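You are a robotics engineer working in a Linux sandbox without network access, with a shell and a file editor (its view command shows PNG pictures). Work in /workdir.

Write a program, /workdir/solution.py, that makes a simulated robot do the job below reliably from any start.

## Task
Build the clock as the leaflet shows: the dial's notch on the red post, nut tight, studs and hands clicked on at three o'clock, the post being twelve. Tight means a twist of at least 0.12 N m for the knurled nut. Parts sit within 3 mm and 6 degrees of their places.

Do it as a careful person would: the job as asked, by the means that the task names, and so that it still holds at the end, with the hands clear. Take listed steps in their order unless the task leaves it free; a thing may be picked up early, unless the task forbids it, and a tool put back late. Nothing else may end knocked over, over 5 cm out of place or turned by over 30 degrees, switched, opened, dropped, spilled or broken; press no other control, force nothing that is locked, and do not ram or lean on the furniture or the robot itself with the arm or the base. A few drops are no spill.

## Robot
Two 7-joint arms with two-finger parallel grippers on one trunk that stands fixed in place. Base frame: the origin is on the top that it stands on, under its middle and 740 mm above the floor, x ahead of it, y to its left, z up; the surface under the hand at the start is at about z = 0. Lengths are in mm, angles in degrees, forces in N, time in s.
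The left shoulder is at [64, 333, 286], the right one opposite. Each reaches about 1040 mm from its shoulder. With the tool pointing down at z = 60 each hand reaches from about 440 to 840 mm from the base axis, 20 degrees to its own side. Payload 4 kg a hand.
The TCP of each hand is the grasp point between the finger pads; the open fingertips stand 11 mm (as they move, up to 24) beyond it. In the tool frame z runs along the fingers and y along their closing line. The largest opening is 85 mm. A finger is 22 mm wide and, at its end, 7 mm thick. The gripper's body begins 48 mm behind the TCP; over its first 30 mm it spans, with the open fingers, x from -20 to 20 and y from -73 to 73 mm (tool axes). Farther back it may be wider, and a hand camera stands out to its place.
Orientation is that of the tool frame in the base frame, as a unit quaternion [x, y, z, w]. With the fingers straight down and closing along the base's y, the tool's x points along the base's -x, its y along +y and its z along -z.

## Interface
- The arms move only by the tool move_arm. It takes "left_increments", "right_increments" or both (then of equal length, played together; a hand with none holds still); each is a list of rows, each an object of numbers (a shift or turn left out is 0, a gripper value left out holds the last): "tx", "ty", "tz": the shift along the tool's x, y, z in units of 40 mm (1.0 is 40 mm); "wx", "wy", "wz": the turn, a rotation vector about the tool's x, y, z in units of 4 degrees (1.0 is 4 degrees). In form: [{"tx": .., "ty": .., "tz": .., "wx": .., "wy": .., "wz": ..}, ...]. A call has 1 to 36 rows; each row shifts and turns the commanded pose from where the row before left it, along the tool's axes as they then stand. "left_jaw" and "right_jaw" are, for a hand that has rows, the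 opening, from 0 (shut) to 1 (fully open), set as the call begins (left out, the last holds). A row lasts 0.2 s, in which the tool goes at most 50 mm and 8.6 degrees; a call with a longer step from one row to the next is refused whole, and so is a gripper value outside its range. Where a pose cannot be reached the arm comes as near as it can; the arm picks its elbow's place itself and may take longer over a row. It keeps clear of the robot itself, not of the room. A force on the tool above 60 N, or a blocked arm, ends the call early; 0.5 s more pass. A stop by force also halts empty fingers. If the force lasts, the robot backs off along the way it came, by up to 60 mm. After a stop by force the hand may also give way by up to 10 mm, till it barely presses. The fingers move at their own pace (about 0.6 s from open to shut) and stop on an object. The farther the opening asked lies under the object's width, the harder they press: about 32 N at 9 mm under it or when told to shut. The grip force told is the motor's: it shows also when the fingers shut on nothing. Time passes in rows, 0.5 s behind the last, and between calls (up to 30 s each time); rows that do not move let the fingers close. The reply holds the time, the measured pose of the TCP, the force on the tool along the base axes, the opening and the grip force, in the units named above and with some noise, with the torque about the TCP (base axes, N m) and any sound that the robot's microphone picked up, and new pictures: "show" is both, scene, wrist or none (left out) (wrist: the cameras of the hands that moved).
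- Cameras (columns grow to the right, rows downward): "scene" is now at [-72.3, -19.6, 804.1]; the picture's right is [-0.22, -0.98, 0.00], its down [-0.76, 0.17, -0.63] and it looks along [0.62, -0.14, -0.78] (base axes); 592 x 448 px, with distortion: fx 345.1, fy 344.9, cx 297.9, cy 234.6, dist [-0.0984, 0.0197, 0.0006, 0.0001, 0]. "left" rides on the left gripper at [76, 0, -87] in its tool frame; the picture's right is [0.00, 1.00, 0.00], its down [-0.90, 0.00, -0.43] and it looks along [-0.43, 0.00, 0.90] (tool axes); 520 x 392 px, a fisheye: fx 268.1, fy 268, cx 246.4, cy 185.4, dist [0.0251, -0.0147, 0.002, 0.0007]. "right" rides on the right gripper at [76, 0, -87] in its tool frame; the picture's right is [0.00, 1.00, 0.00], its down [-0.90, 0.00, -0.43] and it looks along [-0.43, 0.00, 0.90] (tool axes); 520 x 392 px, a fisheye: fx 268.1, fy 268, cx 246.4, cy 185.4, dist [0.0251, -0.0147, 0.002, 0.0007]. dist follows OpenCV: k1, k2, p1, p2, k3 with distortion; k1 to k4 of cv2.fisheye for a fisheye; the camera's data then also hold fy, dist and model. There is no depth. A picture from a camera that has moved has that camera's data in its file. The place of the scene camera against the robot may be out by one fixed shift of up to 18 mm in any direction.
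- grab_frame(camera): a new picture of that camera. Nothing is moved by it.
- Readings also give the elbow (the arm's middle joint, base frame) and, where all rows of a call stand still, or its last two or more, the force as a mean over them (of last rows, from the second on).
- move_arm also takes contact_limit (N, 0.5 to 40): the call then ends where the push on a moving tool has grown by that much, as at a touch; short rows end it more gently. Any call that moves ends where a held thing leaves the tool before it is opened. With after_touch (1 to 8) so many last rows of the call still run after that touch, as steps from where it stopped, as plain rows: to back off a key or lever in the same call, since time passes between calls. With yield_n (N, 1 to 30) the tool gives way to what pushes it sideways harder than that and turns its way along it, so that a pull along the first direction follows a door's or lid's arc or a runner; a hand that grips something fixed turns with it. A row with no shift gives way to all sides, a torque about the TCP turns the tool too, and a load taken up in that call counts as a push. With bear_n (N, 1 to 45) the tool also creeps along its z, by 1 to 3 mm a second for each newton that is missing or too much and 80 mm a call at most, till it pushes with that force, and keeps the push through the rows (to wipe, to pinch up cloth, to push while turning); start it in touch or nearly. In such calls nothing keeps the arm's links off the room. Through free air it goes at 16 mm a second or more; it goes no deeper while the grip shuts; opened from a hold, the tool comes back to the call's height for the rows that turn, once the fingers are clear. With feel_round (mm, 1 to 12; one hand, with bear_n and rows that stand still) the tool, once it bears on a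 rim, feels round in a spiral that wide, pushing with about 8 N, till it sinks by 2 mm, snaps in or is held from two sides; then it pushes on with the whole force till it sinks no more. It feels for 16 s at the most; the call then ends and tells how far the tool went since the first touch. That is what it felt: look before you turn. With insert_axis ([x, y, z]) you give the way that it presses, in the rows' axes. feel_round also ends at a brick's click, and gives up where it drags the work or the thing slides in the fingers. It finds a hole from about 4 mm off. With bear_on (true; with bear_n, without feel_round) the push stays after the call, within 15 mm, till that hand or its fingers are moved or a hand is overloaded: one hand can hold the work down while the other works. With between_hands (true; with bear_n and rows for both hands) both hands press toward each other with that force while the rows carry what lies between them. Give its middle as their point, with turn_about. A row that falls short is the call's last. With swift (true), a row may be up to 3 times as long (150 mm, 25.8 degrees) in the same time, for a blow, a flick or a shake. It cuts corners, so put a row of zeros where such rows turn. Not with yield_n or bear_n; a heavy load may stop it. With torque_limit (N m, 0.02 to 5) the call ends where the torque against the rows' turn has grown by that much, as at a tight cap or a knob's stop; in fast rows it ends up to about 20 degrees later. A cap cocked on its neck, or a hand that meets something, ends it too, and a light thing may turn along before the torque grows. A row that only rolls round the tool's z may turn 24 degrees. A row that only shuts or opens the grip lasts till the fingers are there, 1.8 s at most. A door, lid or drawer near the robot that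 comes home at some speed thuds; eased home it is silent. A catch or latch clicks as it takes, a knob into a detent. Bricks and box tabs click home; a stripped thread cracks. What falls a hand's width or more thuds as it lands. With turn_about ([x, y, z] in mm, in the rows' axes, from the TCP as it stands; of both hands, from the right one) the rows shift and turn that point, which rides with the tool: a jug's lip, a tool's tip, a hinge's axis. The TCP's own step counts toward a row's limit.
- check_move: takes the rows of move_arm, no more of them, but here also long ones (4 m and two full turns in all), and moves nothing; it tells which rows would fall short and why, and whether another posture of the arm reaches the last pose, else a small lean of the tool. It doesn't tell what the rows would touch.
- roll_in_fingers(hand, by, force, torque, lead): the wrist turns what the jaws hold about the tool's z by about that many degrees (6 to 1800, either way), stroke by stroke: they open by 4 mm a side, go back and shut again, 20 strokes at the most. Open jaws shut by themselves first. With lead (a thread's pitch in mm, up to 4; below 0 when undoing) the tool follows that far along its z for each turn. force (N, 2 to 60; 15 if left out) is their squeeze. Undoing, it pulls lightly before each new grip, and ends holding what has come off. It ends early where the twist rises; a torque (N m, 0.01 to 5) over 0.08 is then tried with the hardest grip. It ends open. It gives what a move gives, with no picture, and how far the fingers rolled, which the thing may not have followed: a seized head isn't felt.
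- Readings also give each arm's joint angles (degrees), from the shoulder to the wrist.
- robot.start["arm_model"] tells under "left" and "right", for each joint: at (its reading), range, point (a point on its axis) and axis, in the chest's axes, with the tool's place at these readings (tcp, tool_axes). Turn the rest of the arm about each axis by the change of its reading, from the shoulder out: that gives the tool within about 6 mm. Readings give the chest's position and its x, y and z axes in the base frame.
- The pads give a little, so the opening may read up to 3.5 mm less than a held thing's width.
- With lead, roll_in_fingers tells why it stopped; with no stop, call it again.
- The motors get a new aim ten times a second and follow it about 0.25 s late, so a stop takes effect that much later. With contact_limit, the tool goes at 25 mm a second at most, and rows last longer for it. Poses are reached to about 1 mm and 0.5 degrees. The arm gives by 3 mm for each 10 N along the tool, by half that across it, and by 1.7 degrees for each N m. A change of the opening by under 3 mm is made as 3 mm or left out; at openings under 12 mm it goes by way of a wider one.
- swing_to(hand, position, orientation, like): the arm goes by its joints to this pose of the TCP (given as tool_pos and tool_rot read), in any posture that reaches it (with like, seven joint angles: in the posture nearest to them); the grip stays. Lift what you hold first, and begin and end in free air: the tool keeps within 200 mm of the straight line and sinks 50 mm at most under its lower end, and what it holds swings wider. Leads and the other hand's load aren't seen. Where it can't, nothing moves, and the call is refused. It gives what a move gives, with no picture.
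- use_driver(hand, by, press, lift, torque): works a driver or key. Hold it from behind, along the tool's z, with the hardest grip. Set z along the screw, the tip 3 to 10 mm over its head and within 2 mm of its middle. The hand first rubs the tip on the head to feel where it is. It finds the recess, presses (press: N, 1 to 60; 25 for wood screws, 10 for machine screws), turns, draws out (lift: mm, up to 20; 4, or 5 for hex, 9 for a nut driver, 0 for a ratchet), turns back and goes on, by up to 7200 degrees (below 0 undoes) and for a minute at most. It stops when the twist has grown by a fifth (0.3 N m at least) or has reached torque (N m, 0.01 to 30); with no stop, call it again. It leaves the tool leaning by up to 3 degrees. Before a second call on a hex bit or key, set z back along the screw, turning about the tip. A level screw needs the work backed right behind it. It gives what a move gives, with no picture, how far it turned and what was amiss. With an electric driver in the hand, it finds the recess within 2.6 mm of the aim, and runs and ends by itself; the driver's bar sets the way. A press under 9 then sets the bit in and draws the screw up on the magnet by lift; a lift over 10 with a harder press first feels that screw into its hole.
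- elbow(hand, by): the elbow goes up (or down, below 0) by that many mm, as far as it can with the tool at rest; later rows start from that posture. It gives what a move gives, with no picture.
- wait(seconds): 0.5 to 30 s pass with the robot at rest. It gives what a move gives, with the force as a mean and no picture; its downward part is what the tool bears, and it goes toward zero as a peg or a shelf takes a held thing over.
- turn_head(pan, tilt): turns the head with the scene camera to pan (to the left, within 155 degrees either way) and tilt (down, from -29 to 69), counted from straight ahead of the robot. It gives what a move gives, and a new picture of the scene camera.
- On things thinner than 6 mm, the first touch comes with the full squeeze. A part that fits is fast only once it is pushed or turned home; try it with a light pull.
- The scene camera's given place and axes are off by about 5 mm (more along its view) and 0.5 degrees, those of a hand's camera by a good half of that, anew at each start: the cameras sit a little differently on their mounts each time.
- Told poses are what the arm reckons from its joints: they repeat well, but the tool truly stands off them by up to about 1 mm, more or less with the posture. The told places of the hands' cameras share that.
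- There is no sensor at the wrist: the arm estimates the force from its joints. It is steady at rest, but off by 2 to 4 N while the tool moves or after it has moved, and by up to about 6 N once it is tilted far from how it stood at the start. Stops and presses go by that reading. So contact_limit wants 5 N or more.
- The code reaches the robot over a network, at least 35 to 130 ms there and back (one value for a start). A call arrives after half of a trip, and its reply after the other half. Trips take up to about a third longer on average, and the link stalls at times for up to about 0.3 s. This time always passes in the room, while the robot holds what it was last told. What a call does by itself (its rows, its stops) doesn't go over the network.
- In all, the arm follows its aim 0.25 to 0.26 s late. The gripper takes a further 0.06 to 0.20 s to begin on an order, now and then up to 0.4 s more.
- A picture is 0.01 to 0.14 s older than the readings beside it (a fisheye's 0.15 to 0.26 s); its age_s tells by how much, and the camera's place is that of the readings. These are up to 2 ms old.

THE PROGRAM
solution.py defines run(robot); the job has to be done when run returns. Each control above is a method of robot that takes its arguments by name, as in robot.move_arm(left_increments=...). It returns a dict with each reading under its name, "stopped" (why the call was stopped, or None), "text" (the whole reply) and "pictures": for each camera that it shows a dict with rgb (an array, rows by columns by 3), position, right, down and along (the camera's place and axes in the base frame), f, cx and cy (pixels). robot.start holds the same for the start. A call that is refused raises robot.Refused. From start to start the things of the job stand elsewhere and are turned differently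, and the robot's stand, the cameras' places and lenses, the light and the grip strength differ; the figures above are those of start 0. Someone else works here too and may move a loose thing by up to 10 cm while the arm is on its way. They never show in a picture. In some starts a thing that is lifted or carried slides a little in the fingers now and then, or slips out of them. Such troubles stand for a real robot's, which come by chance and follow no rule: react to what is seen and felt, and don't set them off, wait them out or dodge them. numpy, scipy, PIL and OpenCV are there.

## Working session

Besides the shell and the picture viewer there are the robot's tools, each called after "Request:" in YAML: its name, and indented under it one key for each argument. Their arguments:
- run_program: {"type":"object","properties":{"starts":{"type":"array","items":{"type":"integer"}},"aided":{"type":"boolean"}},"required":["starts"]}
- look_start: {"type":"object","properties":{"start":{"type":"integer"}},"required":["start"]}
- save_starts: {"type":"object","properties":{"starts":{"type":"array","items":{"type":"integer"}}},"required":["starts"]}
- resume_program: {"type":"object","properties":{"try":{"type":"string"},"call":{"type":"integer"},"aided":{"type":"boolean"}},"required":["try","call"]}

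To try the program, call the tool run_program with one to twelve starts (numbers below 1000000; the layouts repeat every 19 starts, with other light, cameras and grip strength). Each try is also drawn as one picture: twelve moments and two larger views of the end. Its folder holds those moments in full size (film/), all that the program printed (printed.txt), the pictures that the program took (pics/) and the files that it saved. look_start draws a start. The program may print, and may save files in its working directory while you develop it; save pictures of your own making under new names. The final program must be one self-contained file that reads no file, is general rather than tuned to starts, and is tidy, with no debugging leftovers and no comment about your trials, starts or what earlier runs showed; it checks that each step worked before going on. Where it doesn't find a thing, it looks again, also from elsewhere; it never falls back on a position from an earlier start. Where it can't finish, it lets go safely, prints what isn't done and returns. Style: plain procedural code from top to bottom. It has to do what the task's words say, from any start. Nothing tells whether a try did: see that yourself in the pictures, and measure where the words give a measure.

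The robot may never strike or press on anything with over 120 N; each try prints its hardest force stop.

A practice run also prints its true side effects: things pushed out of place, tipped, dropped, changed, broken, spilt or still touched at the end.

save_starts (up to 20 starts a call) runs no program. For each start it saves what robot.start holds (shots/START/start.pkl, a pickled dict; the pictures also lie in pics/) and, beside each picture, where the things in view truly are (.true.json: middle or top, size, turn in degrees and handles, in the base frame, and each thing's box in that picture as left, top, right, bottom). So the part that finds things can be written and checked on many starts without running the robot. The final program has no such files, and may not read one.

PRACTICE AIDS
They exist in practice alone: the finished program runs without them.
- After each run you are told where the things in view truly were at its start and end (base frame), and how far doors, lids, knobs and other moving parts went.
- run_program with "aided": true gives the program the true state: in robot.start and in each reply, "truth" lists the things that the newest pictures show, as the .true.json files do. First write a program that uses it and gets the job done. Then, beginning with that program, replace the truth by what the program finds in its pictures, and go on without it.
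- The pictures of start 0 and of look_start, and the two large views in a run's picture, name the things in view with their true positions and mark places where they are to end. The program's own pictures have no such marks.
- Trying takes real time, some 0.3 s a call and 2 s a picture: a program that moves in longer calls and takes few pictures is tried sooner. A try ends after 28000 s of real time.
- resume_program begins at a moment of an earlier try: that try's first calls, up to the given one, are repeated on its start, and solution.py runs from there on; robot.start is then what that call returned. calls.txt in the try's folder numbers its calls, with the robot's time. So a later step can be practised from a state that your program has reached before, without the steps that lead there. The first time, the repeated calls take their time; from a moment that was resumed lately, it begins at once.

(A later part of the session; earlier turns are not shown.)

```bash
cd /workdir; cat src/a_core.py src/b_fit.py
```

```text
"""Builds the poured wall clock in its jig, in the leaflet's order.

Lengths are in mm, angles in degrees, forces in N. A "place" is [x, y, z, yaw] in the base frame.
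"""
from itertools import product

import cv2
import numpy as np
from scipy.ndimage import map_coordinates, uniform_filter1d
from scipy.spatial.transform import Rotation

# The robot.
SHOULDER = np.array([60.0, -330.0, 286.0])      # of the right arm, which does the work
WRIST, REACH = 310.0, 715.0                     # TCP to wrist, and shoulder to wrist at most
POSTURE = [5.0, 20.0, 0.0, 85.0, 0.0, 75.0, 0.0]  # its joint angles with the elbow up and the wrist bent down
CAMERA = np.array([76.0, 0.0, -87.0])           # in the tool's axes
UP, STILL = np.array([0.0, 0.0, 1.0]), np.zeros(3)
TRAVEL_Z = 125.0                                # TCP height at which a held part clears everything on the board

# What is fixed on the board, in the board's axes: middle, half sizes and top.
BOARD, RACK, BAR = (0, 0, 380, 167, 6), (265, -17, 66, 12, 18), (270, -92, 45, 4, 16)
HAND_RESTS = [(204, 61, 31, 7, 18), (214, 116, 41, 7, 18)]
PEDESTAL = (-225, 22, 36)

# The clock in its jig: the height of each part's underside, and the radius of the stud holes and the posts.
SEAT = {"movement": 36.0, "rubber washer": 52.0, "dial": 55.0, "brass washer": 61.0, "nut": 62.6, "stud": 61.0,
        "hour hand": 71.6, "minute hand": 78.1}
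JIG_LEVELS = [14.0, 36.0, 43.0, 52.0, 61.0]     # its plate, its nest, its rim, the movement's top and the dial's
BUSH_TOP, SHAFT_TOP = 70.5, 84.5
DIAL_RADIUS, HOLE_RADIUS, RED_POST_RADIUS = 85.0, 68.75, 82.0

# Everything that the program knows while it runs.
known = {}


class Trouble(Exception):
    """A step that cannot be completed."""


# ---------------------------------------------------------------- geometry

def heading(angle):
    return np.array([np.cos(np.radians(angle)), np.sin(np.radians(angle)), 0.0])


def angle_of(vector):
    return np.degrees(np.arctan2(vector[1], vector[0]))


def wrap(angle, period=360.0):
    return (angle + period / 2) % period - period / 2


def turn(vector):
    """Rotation matrix of a rotation vector in degrees."""
    return Rotation.from_rotvec(vector, degrees=True).as_matrix()


def turn_vector(matrix):
    return Rotation.from_matrix(matrix).as_rotvec(degrees=True)


def at(xy, z):
    return np.array([xy[0], xy[1], z], float)


def apart(a, b):
    return float(np.hypot(a[0] - b[0], a[1] - b[1]))


def to_base(place, points):
    return np.asarray(points, float) @ turn(UP * place[3]).T + place[:3]


def to_local(place, points):
    return (np.asarray(points, float) - place[:3]) @ turn(UP * place[3])


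def downward(yaw, lean=0.0):
    """Tool pointing down, its camera looking along yaw, the fingers leaning that way by lean."""
    return turn(UP * yaw) @ turn([0.0, 180.0 - lean, 0.0])


# ---------------------------------------------------------------- moving the arms

def command(name, **arguments):
    known["reply"] = getattr(known["robot"], name)(**{key: value for key, value in arguments.items() if value is not None})
    heard = str(known["reply"].get("heard", ""))
    known["clicks"] += heard.count("snap") - heard.count("pop")
    if "left the tool" in str(known["reply"]["stopped"]):
        known["lost at"] = pose()[0]
    if "on something outside" in str(known["reply"]["stopped"]):
        raise Trouble("the arm has run into something")
    return known["reply"]


def pose(hand="right"):
    reply = known["reply"]
    return np.array(reply[hand + "_tool_pos"], float), Rotation.from_quat(reply[hand + "_tool_rot"]).as_matrix()


def gap(hand="right"):
    return known["reply"][hand + "_finger_gap"]


def force(hand="right"):
    return np.array(known["reply"][hand + "_ft_force"], float)


def tip_reach(opening):
    """How far the fingertips stand beyond the TCP at this opening."""
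    return np.sqrt(57.4 ** 2 - (opening / 2 - 5.4) ** 2) - 33.1


def follow(hand, poses, step=45.0, swing=8.0, still=0, jaw=None, **options):
    """Goes through the poses on straight lines, from the pose last commanded."""
    position, rotation = known["aim"][hand]
    rows = []
    for goal, goal_rotation in poses:
        spin = turn_vector(rotation.T @ goal_rotation)
        rolls_only = np.linalg.norm(goal - position) < 0.01 and np.hypot(*spin[:2]) < 0.01
        count = int(max(np.linalg.norm(goal - position) / step, np.linalg.norm(spin) / (22 if rolls_only else swing))) + 1
        for i in range(count):
            shift = (rotation @ turn(spin * i / count)).T @ (goal - position) / count
            values = np.r_[shift / 40, spin / count / 4]
            rows.append(dict(zip(("tx", "ty", "tz", "wx", "wy", "wz"), map(float, values))))
        position, rotation = np.array(goal, float), goal_rotation
    rows += [{}] * still
    if jaw is not None:
        options[hand + "_jaw"] = float(np.clip(jaw / 85, 0, 1))
    known["aim"][hand] = position, rotation
    for first in range(0, len(rows), 36):
        reply = command("move_arm", **{hand + "_increments": rows[first:first + 36]}, **options)
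        if reply["stopped"]:
            known["aim"][hand] = pose(hand)
            break
    return reply


def move(position, rotation=None, hand="right", **options):
    rotation = known["aim"][hand][1] if rotation is None else rotation
    return follow(hand, [(np.array(position, float), rotation)], **options)


def shift(vector, hand="right", **options):
    return move(known["aim"][hand][0] + vector, None, hand, **options)


def approach(position, rotation, lifts=(14.0, 7.0, 0.0), limit=8):
    """Comes down to a pose in steps, taking out after each what the arm is off. False where it touches on the way."""
    trim = np.zeros(3)
    for number, lift in enumerate(lifts):
        goal = position + lift * UP
        step = 30 if number == 0 else 2.5
        if move(goal + trim, rotation, step=step, contact_limit=limit if number else None)["stopped"]:
            return False
        trim = np.clip(trim + 0.7 * (goal - pose()[0]) / (1 + 0.4 * number), -2, 2)
    return True


def set_jaw(opening):
    shift(STILL, jaw=opening, still=2)


def yaw_of(rotation):
    return angle_of(rotation[:, 1]) - 90


def bearing(point):
    return angle_of(point[:3] - SHOULDER)


def roll_of(yaw, point):
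    """The yaw of a downward tool against its arm; the wrist covers about 15 to 345 of it."""
    return (yaw - bearing(point)) % 360


def roll_now():
    """The tool's roll, with the wrist joint telling which turn of it this is."""
    position, rotation = known["aim"]["right"]
    rough = known["reply"]["right_joint angles"][6] + 170
    return rough + wrap(roll_of(yaw_of(rotation), position) - rough)


def lean_for(point):
    """The lean that a tool at roll 180 needs to work at a far point."""
    return -float(np.clip((apart(point, SHOULDER) - 680) / 4, 0, 45))


def reachable(position, rotation, margin=0):
    """Whether the right arm can take this pose; a tool that leans far has to come in from the left of its arm."""
    wrist = at(position, max(position[2], 100)) - WRIST * rotation[:, 2]
    middle, spread = (180, 165 - margin) if rotation[2, 2] < -0.8 else (90, 35 - margin / 2)
    return np.linalg.norm(wrist - SHOULDER) < REACH - margin and abs(roll_of(yaw_of(rotation), position) - middle) < spread


def take_posture():
    """Lifts the right hand clear of everything and swings its arm into the working posture."""
    move(at(pose()[0], 370))
    command("swing_to", hand="right", position=[500, -330, 380], orientation=[1, 0, 0, 0], like=POSTURE)
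    known["aim"]["right"] = pose()


def travel(position, yaw, lean=0.0, height=TRAVEL_Z, **options):
    """Takes the tool over everything to a new pose, rolling the way that the wrist allows. False where it falls short.

    A tool that leans far is righted before it rolls, so that the wrist doesn't flip over."""
    if known["reply"]["right_joint angles"][5] < 0 and pose()[1][2, 2] < -0.9:
        take_posture()
    start, rotation = known["aim"]["right"]
    rolls = roll_now(), roll_of(yaw, position)
    leans = np.array([np.degrees(np.arctan2(rotation[:, 2] @ heading(yaw_of(rotation)), -rotation[2, 2])), lean])
    if np.any(leans > -50):
        leans[leans < -50] = 0.0
    a, b = at(start, max(start[2], height)), at(position, max(position[2], height))
    poses = [(a, rotation)] if a[2] > start[2] + 1 else []
    parts = int(max(abs(rolls[1] - rolls[0]) / 30, apart(a, b) / 170)) + 1
    for part in np.arange(int(rotation[2, 2] < -0.65), parts + 1) / parts:
        point = a + (b - a) * part
        poses.append((point, downward(bearing(point) + np.interp(part, [0, 1], rolls), np.interp(part, [0, 1], leans))))
    if leans[1] != lean:
        poses.append((b, downward(yaw, lean)))
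    if b[2] > position[2]:
        poses.append((np.array(position, float), downward(yaw, lean)))
    return arrive(poses, **options)


def arrive(poses, still=2, **options):
    """Follows the poses and tells whether the tool got to the last of them."""
    stopped = follow("right", poses, still=still, **options)["stopped"]
    position, rotation = known["aim"]["right"] = pose()
    return not stopped and np.linalg.norm(position - poses[-1][0]) < 6 and np.linalg.norm(turn_vector(rotation.T @ poses[-1][1])) < 3


# ---------------------------------------------------------------- the cameras

def view_of(picture, camera):
    axes = np.array([picture["right"], picture["down"], picture["along"]], float).T
    view = dict(picture, camera=camera, axes=Rotation.from_matrix(axes).as_matrix())
    view["image"] = cv2.GaussianBlur(np.asarray(picture["rgb"], np.float32), (0, 0), 0.6)
    view["free"] = np.ones(view["image"].shape[:2], np.uint8)
    if camera != "scene":
        view["tool"], view["gap"] = pose(camera), gap(camera)
        mask_gripper(view)
    return view


def look(camera="right"):
    return view_of(known["robot"].grab_frame(camera=camera)["pictures"][camera], camera)


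def camera_pose(view):
    """The told pose of the camera, corrected by what was measured of its mount."""
    mount = view["mount"] if "mount" in view else known["mount"][view["camera"]]
    return view["position"] + view["axes"] @ mount[:3], view["axes"] @ turn(mount[3:])


def project(view, points):
    origin, axes = camera_pose(view)
    q, k = (np.asarray(points, float) - origin) @ axes, view["dist"]
    radius = np.maximum(np.hypot(q[..., 0], q[..., 1]), 1e-9)
    if view["model"] == "fisheye":
        bent = np.minimum(np.arctan2(radius, q[..., 2]), 1.6)
        bent = bent * np.polyval([k[3], k[2], k[1], k[0], 1], bent ** 2)
    else:
        bent = np.minimum(radius / np.maximum(q[..., 2], 1e-3), 3.0)
        bent = bent * np.polyval([k[1], k[0], 1], bent ** 2)
    scale = bent / radius
    return np.stack([view["f"] * scale * q[..., 0] + view["cx"], view["fy"] * scale * q[..., 1] + view["cy"]], -1)


def mask_gripper(view):
    """Marks the pixels that the gripper and the lens's rim hide."""
    position, rotation = view["tool"]
    half, tip = view["gap"] / 2, tip_reach(view["gap"])
    hidden = np.zeros_like(view["free"])
    boxes = [(-22, 22, -76, 76, -85, -45)]
    for side in (1, -1):
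        boxes.append((-12, 12, side * (half - 1), side * (half + 9), tip - 38, tip + 1))
        boxes.append((-12, 12, side * (half + 5), side * (half + 16), tip - 38, tip - 14))
        boxes.append((-20, 20, side * (half - 1), side * 76, -50, tip - 36))
    for box in boxes:
        corners = np.array(np.meshgrid(*[np.linspace(box[i], box[i + 1], 4) for i in (0, 2, 4)])).reshape(3, -1).T
        hull = cv2.convexHull(np.round(project(view, corners @ rotation.T + position)).astype(np.int32))
        cv2.fillConvexPoly(hidden, hull, 1)
    rows, columns = np.indices(hidden.shape)
    hidden[np.hypot(columns - view["cx"], rows - view["cy"]) > 285] = 1
    view["free"] = 1 - cv2.dilate(hidden, np.ones((7, 7), np.uint8))


def sample(image, pixels):
    return map_coordinates(image, [pixels[..., 1], pixels[..., 0]], order=1, mode="constant")


def top_view(view, image, middle, z, half, scale):
    """An image of this view as seen on the level z from above: rows along y, columns along x."""
    steps = np.arange(-half, half + scale / 2, scale)
    x, y = np.meshgrid(middle[0] + steps, middle[1] + steps)
    points = np.stack([x, y, np.full_like(x, z)], -1)
    pixels = project(view, points)
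    return sample(image, pixels), sample(view["free"].astype(np.float32), pixels) > 0.99, points


def match(view, image, middle, z, reach, scale, pattern, size, yaws=(0,), count=1):
    """The places within reach of a middle where pattern(x, y) lies best on the image, each with how strongly it shows.

    The pattern is +1 where the image should be high and -1 where it should be low, and spreads out by size."""
    top, seen, points = top_view(view, image, middle, z, reach + size, scale)
    near = np.linalg.norm(points - at(middle, z), axis=2) < reach
    steps = np.arange(-int(size / scale), int(size / scale) + 1) * scale
    x, y = np.meshgrid(steps, steps)
    layers = np.dstack([seen, seen * top]).astype(np.float32)
    best, best_yaw = np.full(top.shape, -9.0), np.zeros(top.shape)
    for yaw in yaws:
        c, s, _ = heading(yaw)
        signs = pattern(c * x + s * y, c * y - s * x)
        score, share = 0.0, 1.0
        for sign in (1, -1):
            kernel = (signs == sign).astype(np.float32) / np.sum(signs == sign)
            weight, total = cv2.split(cv2.filter2D(layers, -1, kernel, borderType=cv2.BORDER_CONSTANT))
            score = score + sign * total / np.maximum(weight, 0.01)
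            share = np.minimum(share, weight)
        better = near & (share > 0.55) & (score > best)
        best[better], best_yaw[better] = score[better], yaw
    peaks = []
    for _ in range(count):
        index = np.unravel_index(np.argmax(best), best.shape)
        peaks.append((np.r_[points[index], best_yaw[index]], float(best[index])))
        best[np.linalg.norm(points - points[index], axis=2) < min(size, 30)] = -9.0
    return peaks


def disc(outer, inner=-np.inf):
    """The signed distance from a disc or a ring."""
    return lambda x, y: np.maximum(np.hypot(x, y) - outer, inner - np.hypot(x, y))


def strip(first, last, half_width):
    """The signed distance from a rectangle that lies along x."""
    return lambda x, y: np.maximum(np.maximum(first - x, x - last), np.abs(y) - half_width)


def rimmed(rim, *shapes):
    """The pattern of a thing made of these shapes: +1 on it and -1 on a rim around it."""
    def pattern(x, y):
        distance = np.min([shape(x, y) for shape in shapes], 0)
        return 2 * (distance < 0) - (distance < rim)

    return pattern


def brightness(view):
    return np.sqrt(view["image"].mean(2) / 255)


def darkness(view):
    return -brightness(view)


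def red_light(view):
    return view["image"][..., 0] / 255


def yellowness(view):
    return view["image"] @ [1, 1, -2] / (view["image"].sum(2) + 30)


def brassiness(view):
    """Yellowness with the wood toned down."""
    return 2 * np.clip(yellowness(view), 0, 0.5) ** 2


def gleam(view):
    """High on the well lit top of a brass part, low on its wall."""
    return view["image"] @ [0.5, 0.5, -1] / np.sqrt(255 * np.median(view["image"]) + 1)


def warmth(view):
    """Red over blue, as a logarithm: high on wood and brass, low on the blue board."""
    return np.log((view["image"][..., 0] + 8) / (view["image"][..., 2] + 8))


def redness(view):
    return np.log((view["image"][..., 0] + 8) / (view["image"][..., 1] + 8))


# ---------------------------------------------------------------- fitting outlines to pictures
# An outline has a row for each edge point: x, y, z, the outward direction, and the wall's depth below it.

def ring(radius, z, wall=0.0, middle=(0.0, 0.0), count=28):
    """A round edge; a radius below zero makes it the edge of a hole."""
    angles = np.arange(count) * 360 / count
    out = np.c_[np.cos(np.radians(angles)), np.sin(np.radians(angles))]
    return np.c_[middle + radius * out, np.full(count, z), angles, np.full(count, wall)]


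def path(corners, z, wall=0.0, spacing=4.0):
    """Straight edges through these corners, with the thing on their left."""
    rows = []
    for a, b in zip(np.array(corners[:-1], float), np.array(corners[1:], float)):
        count = max(int(apart(a, b) / spacing), 1)
        rows += [[*(a + (b - a) * (i + 1) / (count + 1)), z, angle_of(b - a) - 90, wall] for i in range(count)]
    return np.array(rows)


def box(half_x, half_y, z, wall=0.0, spacing=4.0):
    return path([(half_x, -half_y), (half_x, half_y), (-half_x, half_y), (-half_x, -half_y), (half_x, -half_y)],
                z, wall, spacing)


def draw(view, outline, place):
    """The pixels of an outline at a place, and the outward direction at each of them.

    A wall that faces the camera shows its foot. Two more values in the place tilt the thing about its own x and y."""
    rotation = turn(UP * place[3]) if len(place) == 4 else turn(UP * place[3]) @ turn([*place[4:6], 0])
    angles = np.radians(outline[:, 3])
    out = np.c_[np.cos(angles), np.sin(angles), 0 * angles] @ rotation.T
    points = outline[:, :3] @ rotation.T + place[:3]
    facing = np.sum((camera_pose(view)[0] - points) * out, 1) > 0
    points = points - np.outer(facing * outline[:, 4], rotation[:, 2])
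    pixels = project(view, points)
    along = project(view, points + 0.1 * np.cross(rotation[:, 2], out)) - pixels
    return pixels, np.c_[-along[:, 1], along[:, 0]] / np.linalg.norm(along, axis=1, keepdims=True)


def contrast(view, image, outline, place):
    """How much higher the image is just inside an outline than just outside it."""
    pixels, out = draw(view, outline, place)
    seen = sample(view["free"].astype(np.float32), pixels) > 0.5
    return np.sum((sample(image, pixels - 1.5 * out) - sample(image, pixels + 1.5 * out))[seen]) / max(np.sum(seen), len(seen) / 2)


def find_edges(view, image, pixels, out, width):
    """Where the image falls most steeply across an outline: the pixels, the fall, and which ones are in sight."""
    steps = np.arange(-width - 1, width + 1.01, 0.25)
    grid = pixels[:, None] + out[:, None] * steps[:, None]
    values = sample(image, grid)
    fall = values[:, :-6] - values[:, 6:]
    rows, best = np.arange(len(pixels)), np.clip(fall.argmax(1), 1, fall.shape[1] - 2)
    a, b, c = fall[rows, best - 1], fall[rows, best], fall[rows, best + 1]
    offset = steps[3 + best] + 0.125 * np.clip((a - c) / np.minimum(a - 2 * b + c, -1e-9), -2, 2)
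    seen = sample(view["free"].astype(np.float32), grid[:, ::4]).min(1) > 0.5
    return pixels + out * offset[:, None], np.where((b >= a) & (b >= c), b, 0.0), seen


def fit(views, layer, drawing, start, spread, widths, least=0.02):
    """The values for which drawing(view, values) lies on the edges of the views' layer, and the share that does.

    spread says how far each value may be from its start; widths are the pixels searched in each round."""
    values, spread = np.array(start, float), np.array(spread, float)
    images, free, share = [layer(view) for view in views], np.flatnonzero(spread), 0.0
    for width in widths:
        drawn = [drawing(view, values) for view in views]
        found = [find_edges(view, image, *lines, width) for view, image, lines in zip(views, images, drawn)]
        pixels, out = (np.concatenate(part) for part in zip(*drawn))
        edges, fall, seen = (np.concatenate(part) for part in zip(*found))
        slopes = []
        for index in free:
            moved = values + 0.01 * (np.arange(len(values)) == index)
            change = np.concatenate([drawing(view, moved)[0] for view in views]) - pixels
            slopes.append(np.clip(np.sum(change * out, 1) / 0.01, -30, 30))
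        slopes, miss, good = np.array(slopes).T, np.sum((edges - pixels) * out, 1), seen & (fall > least)
        step = np.zeros(len(free))
        for _ in range(5):
            weight = good / np.hypot(1, (miss - slopes @ step) / (0.3 * width)) / 0.6
            step = np.linalg.lstsq(np.r_[slopes * weight[:, None], np.diag(1 / spread[free])],
                                   np.r_[miss * weight, ((start - values) / np.maximum(spread, 1e-9))[free]], rcond=None)[0]
        values[free] += step
        share = np.sum(good & (np.abs(miss - slopes @ step) < 0.7)) / max(np.sum(seen), 0.25 * len(seen))
    return values, float(share)


def fit_place(views, layer, outline, place, spread, widths=(4, 3, 2, 1.5), least=0.02):
    return fit(views, layer, lambda view, values: draw(view, outline, values), place, spread, widths, least)
```

```bash
cd /workdir; cat src/c_jig.py src/d_find.py
```

```text
# ---------------------------------------------------------------- the board and the jig

JIG_RIM = np.vstack([box(36.8, 36.8, 43)] + [ring(7, 55, middle=HOLE_RADIUS * heading(a)[:2], count=16) for a in (0, 90, 180, 270)])

# Where the hand camera looks for things from: the TCP in the board's axes.
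LOOKOUTS = [(250, -25, 190), (250, 120, 190), (30, -25, 190), (30, 110, 190), (420, 20, 190), (-130, -10, 190)]


def find_board():
    """Finds the blue board with the scene camera."""
    def pattern(x, y):
        return 2 * (strip(-380, 380, 167)(x, y) < 0) - (strip(-410, 410, 197)(x, y) < 0).astype(int) - (strip(-340, 340, 127)(x, y) < 0)

    for pan in (None, -25, -50, 0, 25):
        if pan is not None:
            command("turn_head", pan=pan, tilt=50)
        view = look("scene")
        place, score = match(view, -np.clip(warmth(view), -0.8, 0.8), [650, -300], BOARD[4], 500, 7, pattern, 460, np.arange(46, 226, 2))[0]
        log("board", place, score)
        if score > 0.13:
            known["board"] = np.r_[at(place, 0), place[3]]
            return
    raise Trouble("the work board is not in sight")


def look_out(u, v, z):
    """A view across the board from this point above it."""
    point = to_base(known["board"], [u, v, z])
    lean = lean_for(point + 30 * heading(bearing(point)))
    travel(point, known["board"][3] + (90 if lean == 0 else 50), lean, jaw=85)
    return look()


def measure_board():
    """Corrects the board's place by its stud rack."""
    for lookout in LOOKOUTS[:2] + [(230, -10, 150)]:
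        view, board = look_out(*lookout), known["board"]
        rack, _ = match(view, np.clip(warmth(view), -0.3, 0.5), to_base(board, [*RACK[:2], 0]), RACK[4], 70, 2,
                        rimmed(10, strip(-64, 64, 11)), 80, board[3] + np.arange(-8, 9, 2))[0]
        rack, share = fit_place([view], red_light, box(*RACK[2:4], 0), rack, [5, 5, 0, 3], (5, 4, 3, 2, 1.5))
        log("rack", rack, share)
        if share > 0.55:
            known["board"] = np.r_[to_base(rack, [-RACK[0], -RACK[1], -RACK[4]]), rack[3]]
            return
    raise Trouble("the stud rack is not in sight")


def find_jig():
    """Finds the jig from above the board, then measures it and the mount of the hand camera from four sides."""
    yaw = known["board"][3] - 90
    for u in (100, 20, 200):
        travel(to_base(known["board"], [u, 0, 310]), yaw, jaw=85)
        view = look()
        place, _ = match(view, np.clip(warmth(view), -0.3, 0.5), known["board"], 43, 330, 3, rimmed(19, strip(-35, 35, 35)), 78, np.arange(0, 90, 5))[0]
        views = []
        for way, z in ((0, 150), (90, 110), (180, 100), (270, 130)):
            travel(at(place, z) + heading(yaw + way) * (54 - 0.4 * z), yaw + way)
            views.append(dict(look(), index=len(views)))
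        jig, mount, share = calibrate(views, np.r_[place[:2], 0, place[3]])
        log("jig", jig, mount, share)
        if share > 0.7:
            known["mount"]["right"] = mount
            known["jig"], known["rim"] = np.r_[jig[:3], twelve_way(views, jig)], JIG_RIM
            return
    raise Trouble("the jig is not in sight")


def calibrate(views, jig):
    """The jig's place and the camera's mount that fit these views; each view may be a little off as well."""
    def drawing(outline):
        return lambda view, values: draw(dict(view, mount=values[4:10] + np.r_[values[10:].reshape(-1, 3)[view["index"]], 0, 0, 0]),
                                         outline, values[:4])

    count = 3 * len(views)
    values, _ = fit(views, warmth, drawing(box(36.8, 36.8, 43, 23)), np.r_[jig, np.zeros(6 + count)],
                    [20, 20, 0, 10, 6, 6, 6, 0, 0, 0] + [0] * count, (18, 10, 6), 0.05)
    values, share = fit(views, red_light, drawing(JIG_RIM), values,
                        [20, 20, 0, 10, 6, 6, 6, 0.5, 0.5, 0.5] + [0.4] * count, (5, 4, 3, 2, 1.5, 1.5))
    return values[:4], values[4:10], share


def twelve_way(views, jig):
    """The direction from the jig's middle to its red post."""
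    ways = jig[3] + np.arange(4) * 90
    reds = [sum(sample(redness(view), project(view, at(jig, 62) + RED_POST_RADIUS * heading(way))[None])[0] for view in views) for way in ways]
    return wrap(ways[np.argmax(reds)])


def dial_outline(z=0.0):
    """The dial's rim, its holes and the studs that are in them."""
    holes = [ring(-3.75, z + 6, 0, HOLE_RADIUS * heading(way)[:2], 10) for way in (90, 180, 270) if way not in known["studded"]]
    studs = [ring(-5.9, z + 6, -7.6, HOLE_RADIUS * heading(way)[:2], 16) for way in known["studded"]]
    return np.vstack([ring(84.7, z + 6, 6, count=72)[2:-1]] + holes + studs)


def landmark():
    """What the jig is measured by: its dial once that is on, before that its wooden rim and its posts."""
    return (brightness, dial_outline(SEAT["dial"])) if "dial" in known["fitted"] else (red_light, known["rim"])


def track_jig(view):
    """Measures the jig anew. False where it isn't where it was."""
    jig, share = fit_place([view], *landmark(), known["jig"], [3, 3, 0, 3], (7, 4, 3, 2, 1.5))
    log("  track", jig - known["jig"], share)
    if share > 0.4:
        known["jig"] = jig
    return share > 0.4


def find_jig_again(lean=0.0):
    """Looks for the jig round the place that it was moved from, whatever the hand holds."""
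    posts = [lambda x, y, post=HOLE_RADIUS * heading(way): np.hypot(x - post[0], y - post[1]) - 7 for way in (0, 90, 180, 270)]
    pattern, z = (rimmed(9, disc(DIAL_RADIUS, 70)), 61) if "dial" in known["fitted"] else (rimmed(6, *posts), 55)
    for roll in (180, 110, 250):
        old = known["jig"]
        yaw = bearing(old) + roll
        travel(at(old, 260) + 45 * heading(yaw), yaw, lean)
        view = look()
        place, _ = match(view, landmark()[0](view), old, z, 140, 2, pattern, 95, old[3] + np.arange(-45, 45, 3))[0]
        known["jig"] = np.r_[place[:2], 0, notch_way(view, at(place, SEAT["dial"])) if "dial" in known["fitted"] else twelve_way([view], place)]
        if track_jig(view):
            return
        known["jig"] = old
    raise Trouble("the jig has gone out of sight")


def sight_jig():
    """Goes over the jig and measures it. False where it had been moved."""
    for attempt in range(3):
        travel(at(known["jig"], 120), bearing(known["jig"]) + 180, height=120, jaw=26)
        if track_jig(look()):
            return attempt == 0
        find_jig_again()
    raise Trouble("the jig doesn't stay in its place")


# ---------------------------------------------------------------- finding the parts

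def hand_outline(tip, widest, half_width):
    """The outline of a clock hand that points along x from its hub."""
    return np.vstack([ring(6, 5.5, 2, count=24)[[4, 5, 6, 7, 8, 16, 17, 18, 19, 20]],
                      path([(-7, 3.2), (-16, 3.2), (-16, -3.2), (-7, -3.2)], 5.5, 2, 2),
                      path([(7, -3.2), (widest, -half_width), (tip, 0), (widest, half_width), (7, 3.2)], 5.5, 2, 3)])


def end_face(x, radius, height, offsets):
    """Edge points on an end face of a round part that lies along x, its axis at this height."""
    return [[x, y, height + np.sqrt(radius ** 2 - y ** 2), 180 * (x < 0), 2 * np.sqrt(radius ** 2 - y ** 2)] for y in offsets]


def flanks(radius, height, offsets):
    """Edge points on both sides of a round part that lies along x."""
    return [[x, side * radius, height, side * 90, 0] for side in (1, -1) for x in offsets]


LYING_STUD = np.array(flanks(6, 6, range(-2, 4)) + flanks(1.9, 6, (6, 7, 8)) + end_face(-4, 5, 6, range(-3, 4))
                      + end_face(4, 6, 6, (-4.5, -3.5, 3.5, 4.5)) + end_face(8.8, 2, 6, (-0.5, 0.5)), float)
LYING_NUT = np.array(flanks(7.8, 8, range(-2, 3)) + end_face(-4, 7.8, 8, range(-5, 6)) + end_face(4, 7.8, 8, range(-5, 6)), float)


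def part(outline, layer, shapes, length, width, turns=0, tips=(1.5, 3.5), squeeze=9):
    """How a part looks and how it is held.

    length is how far it reaches from its middle, width what the fingers span, turns the angle by which its looks
    repeat; tips are the heights over its underside that the fingertips may go down to."""
    rim = 2.5 + width / 12
    return dict(outline=outline, layer=layer, pattern=rimmed(rim, *shapes), size=length + rim, width=width, turns=turns,
                tips=tips, squeeze=squeeze)


# A part's place is the middle of its underside (of a hand's hub, of a stud's head). A lying stud's pin points along its yaw.
PARTS = {
    "movement": part(box(27.8, 27.8, 15.6, 15.2), darkness, [strip(-28, 28, 28)], 42, 56, 90, tips=(8.5, 11.5)),
    "rubber washer": part(ring(10.8, 2.5, 2.5), darkness, [disc(11, 4.5)], 11, 22, tips=(-3,), squeeze=3),
    "brass washer": part(ring(8.3, 1.6, 1.6), yellowness, [disc(8, 4)], 8, 16, tips=(-3,)),
    "nut": part(ring(7.85, 8, 7.6), yellowness, [disc(7.8, 3.5)], 8, 16),
    "nut top": part(ring(7.6, 7), gleam, [disc(7.8, 3.5)], 8, 16),
    "lying nut": part(LYING_NUT, yellowness, [strip(-4, 4, 8)], 9, 16, 180, tips=(3, 5)),
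    "stud": part(ring(5.7, 8, 7.6), yellowness, [disc(6)], 6, 12),
    "pin-up stud": part(ring(6.35, 8, 7.6), yellowness, [disc(6)], 6, 12),
    "lying stud": part(LYING_STUD, yellowness, [strip(-4, 4, 6), strip(4, 9, 2)], 9, 12, 360, tips=(1.5, 3)),
    "hour hand": part(hand_outline(45, 24, 5.5), darkness, [disc(6), strip(-16, 42, 3.5), strip(14, 32, 5)], 42, 12, 360, tips=(1.2,)),
    "minute hand": part(hand_outline(64, 35, 4.2), darkness, [disc(6), strip(-16, 58, 3.5)], 58, 12, 360, tips=(1.2,)),
}
HANDS, WASHERS = ("hour hand", "minute hand"), ("rubber washer", "brass washer")
COLLAR = 3.5                                    # how far a hand's hub stands out under its blade
PARTS.update({"propped " + name: PARTS[name] for name in HANDS + WASHERS})
PARTS.update({"upturned " + name: dict(PARTS[name], outline=PARTS[name]["outline"] - [0, 0, COLLAR, 0, 0]) for name in HANDS})
HAND_BIAS = np.array([0, 0, 1.4, 0, 0, 1.4])    # a hand's hub looks lower than it is, and its tip higher


def spot(name, view, middle, z, reach, scale, count=1):
    """The likeliest places of a part that lies at about the height z, each with its score."""
    part = PARTS[name]
    middle_z = np.mean(part["outline"][:, 2] - part["outline"][:, 4] / 2)
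    yaws = np.arange(0, part["turns"] or 1, min(250 / part["size"], 10))
    image = brassiness(view) if part["layer"] is yellowness else part["layer"](view)
    peaks = match(view, image, middle, z + middle_z, reach, scale, part["pattern"], part["size"], yaws, count)
    return [(place - [0, 0, middle_z, 0], score) for place, score in peaks]


def measure(name, views, place, play=3.0, shift=3.0):
    """A part's place as these views show it, and the share of its outline that they show there."""
    part = PARTS[name]
    widths = (7, 4, 3, 2, 2) if name == "movement" else (4, 3, 2, 2)
    spread = [shift, shift, play, 6 * bool(part["turns"]), 3 * play * (not name.endswith("hand")), 3 * play][:len(place)]
    return fit_place(views, part["layer"], part["outline"], place, spread, widths)


def clearest(name, view, places):
    """Of these places, the one where the view shows a part's outline most clearly."""
    image = PARTS[name]["layer"](view)
    return max(places, key=lambda place: contrast(view, image, PARTS[name]["outline"], place))


def locate(name, views, guess):
    """Measures a part near a guess, from a view straight above it and a slanting one.

    The larger parts may lie aslant and cast shadows, so their fit is begun from several places."""
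    size, origin = PARTS[name]["size"], camera_pose(views[0])[0]
    place, _ = spot(name, views[0], guess, guess[2], 30 if name == "movement" else 9 + size / 8, 0.3 + size / 100)[0]
    ray, starts = np.r_[(origin - place[:3]) / (origin[2] - place[2]), 0, 0, 0], [np.r_[place, 0, 0]]
    if name in HANDS:
        starts += [np.r_[place, 0, pitch] for pitch in (8, -8, 18, -18)]
    if name == "movement":
        starts += [np.r_[to_base(place, far * heading(way)), place[3], 0, 0] for far in (7, 14) for way in (0, 90, 180, 270)]
    starts = [clearest(name, views[1], [start + rise * ray for rise in range(-12, 17)]) for start in starts]
    place, share = max((measure(name, views, start if size > 30 else start[:4]) for start in starts), key=lambda result: result[1])
    if name in WASHERS and share < 0.7:
        starts = [clearest(name, views[1], [np.r_[place, 32 * heading(way)[:2]] + rise * ray for rise in range(-8, 11)]) for way in range(0, 360, 45)]
        leaning = max((measure(name, views, start, 5.0) for start in starts), key=lambda result: result[1])
        if leaning[1] > share + 0.2:
            return leaning
    return place, share


def brass_kinds(view, place):
    """What a brass part may be, by its middle as seen from straight above."""
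    def rings(layer, *radii):
        image = layer(view)
        return [sample(image, project(view, to_base(place, ring(radius, 6)[:, :3]))) for radius in radii]

    middle, face, ground = (np.median(values) for values in rings(yellowness, 1.5, 4.8, 11))
    pin, head, outside = rings(brightness, 1.8, 3.7, 11)
    if middle - ground < 0.75 * (face - ground):
        return ["nut" if pin.mean() < 0.8 * np.median(outside) else "brass washer"]
    shade = pin.mean() / head.mean()
    if head.std() > 0.05 * head.mean() or shade > 1.08:
        return ["lying stud"]
    return ["pin-up stud"] * bool(shade < 0.962) + ["stud"] * bool(shade > 0.936)


def identify(name, views, guess):
    """What lies near a guess, of the parts that look like this one: its kind, its place and its outline's share.

    A hand looks much the same from its other end, so it is tried from there as well."""
    kinds = HANDS if name in HANDS else [name]
    if PARTS[name]["layer"] is yellowness:
        guess = locate(name, views, guess)[0][:4]
        kinds = brass_kinds(views[0], guess)
        kinds += ["lying nut"] * (name == "nut" and kinds != ["nut"])
    found = [(kind, *locate(kind, views, guess)) for kind in kinds]
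    found += [(kind, *locate(kind, views, to_base(place, [0.7 * PARTS[kind]["size"], 0, 0]))) for kind, place, _ in found if kind in HANDS]
    return max(found, key=lambda entry: entry[2])


def levels_under(place):
    """The heights of the surfaces that a part may lie on at this place."""
    u, v, _ = to_local(known["board"], place[:3])
    levels = [top for x, y, half_x, half_y, top in [BOARD, RACK, BAR] + HAND_RESTS if abs(u - x) < half_x + 4 and abs(v - y) < half_y + 4]
    return levels + [0] * bool(abs(u) > BOARD[2] - 4 or abs(v) > BOARD[3] - 4) + JIG_LEVELS * (apart(place, known["jig"]) < 125)


def how_hand_lies(name, place):
    """Tells by its height whether a hand lies on its rest, on its hub, on its back or propped on something."""
    place = place + HAND_BIAS
    level = min(levels_under(place), key=lambda level: abs(level - COLLAR / 2 - place[2]))
    rise, flat = place[2] - level, np.r_[place[:2], level, place[3], 0, 0]
    if level == HAND_RESTS[0][4] and abs(rise) < 3 and abs(place[5]) < 4:
        return name, flat
    if abs(rise + COLLAR / 2) > 4 or not -3 < place[5] < 8:
        return "propped " + name, place
    return ("upturned " + name, flat) if rise < -COLLAR / 2 else (name, flat + [0, 0, 0.4, 0, 0, place[5]])


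def how_it_lies(kind, place):
    """A measured part's kind and its place, put level on the surface under it where one fits. A stud may stand on its pin."""
    if kind in HANDS:
        return how_hand_lies(kind, place)
    place = np.r_[place, 0, 0][:6]
    if np.hypot(*place[4:]) > (12 if kind in WASHERS else 4.5):
        return "propped " * (kind in WASHERS) + kind, place
    levels, z = levels_under(place), place[2] + 0.8
    level = min(levels + [level + 5 for level in levels if kind == "stud"], key=lambda level: abs(level - z))
    return kind, np.r_[place[:2], level if abs(level - z) < (12 if kind in WASHERS else 3) else z, place[3], 0, 0]


def on_clock(view, place):
    """Whether the line of sight to a place passes through what has been built so far."""
    origin, radius = camera_pose(view)[0], DIAL_RADIUS + 5 if "dial" in known["fitted"] else 45
    return any(apart(origin + (place[:3] - origin) * (origin[2] - z) / (origin[2] - place[2]), known["jig"]) < radius for z in (50, 70))


def built_in(name, place):
    """Whether what looks like this part at this place belongs to the clock already."""
    x, y, z = to_local(known["jig"], place[:3])
    if name in HANDS:
        return "hour hand" in known["fitted"] and abs(x) < 8 and -60 < y < 25 and abs(wrap(place[3] - known["jig"][3] + 90, 180)) < 15
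    seats = [STILL] + [HOLE_RADIUS * heading(way) for way in known["studded"]]
    return PARTS[name]["layer"] is yellowness and z > 45 and any(apart((x, y), seat) < 9 for seat in seats)


def candidates(name, view, clock_too=False):
    """The places in a look-out view that may hold a loose part, the likeliest first."""
    scale = 1.3 + PARTS[name]["size"] / 40
    peaks = [(place, score) for place, score in spot(name, view, view["tool"][0], 10, 270, scale, 12)
             if np.all(np.abs(to_local(known["board"], place[:3])[:2]) < [520, 190]) and not on_clock(view, place)]
    if clock_too:
        z, reach = (61, DIAL_RADIUS) if "dial" in known["fitted"] else (48 if known["fitted"] else 40, 50)
        peaks += [(place, score) for place, score in spot(name, view, known["jig"], z, reach, scale, 8) if not built_in(name, place)]
    fits = [(score, *measure(name, [view], place, 1.0)) for place, score in peaks]
    found = sorted(((score * (0.2 + share), place) for score, place, share in fits), key=lambda entry: -entry[0])
    log("  candidates", name, [(round(m, 2), np.round(to_local(known["board"], p[:3])).tolist()) for m, p in found[:6]])
    return [place for merit, place in found if merit > 0.05]


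def close_views(guess):
    """A view from straight above a point and a slanting one; after a missed grasp, from another side."""
    lean, yaw = lean_for(guess), bearing(guess) + (np.clip(roll_now(), 150, 210), 250, 110)[known["misses"] % 3]
    z = max(guess[2] + 70, 120 if apart(guess, known["jig"]) < 230 else 85)
    travel(at(guess, z) - at(downward(yaw, lean) @ CAMERA, 0), yaw, lean, jaw=85)
    above = look()
    travel(at(guess, z), yaw, lean, height=z)
    return above, look()


def guesses(name, hints):
    """Yields places to look for a part at: round where it left the fingers, the hints, then what the look-outs suggest."""
    if "lost at" in known:
        lost = known.pop("lost at")
        found = candidates(name, look_out(*to_local(known["board"], at(lost, 190))), apart(lost, known["jig"]) < 150)
        yield from sorted([place for place in found if apart(place, lost) < 120][:3], key=lambda place: apart(place, lost))
    yield from hints
    for lookout in LOOKOUTS:
        yield from candidates(name, look_out(*lookout))[:3]
    yield from candidates(name, look_out(*to_local(known["board"], at(known["jig"], 190))), True)[:5]


def find(name, hints=()):
    """Searches for a loose part; gives its kind, its place and the two close views of it."""
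    tried = []
    for guess in guesses(name, hints):
        if all(apart(guess, other) > 8 for other in tried):
            tried.append(guess)
            views = close_views(guess)
            kind, place, share = identify(name, views, guess)
            log("  found", kind, place, share)
            if kind.endswith(name) and share > (0.4 if name == "stud" else 0.45) and not (name in ("stud", "minute hand") and built_in(name, place)):
                return (*how_it_lies(kind, place), views)
    raise Trouble("the %s is nowhere in sight" % name)
```

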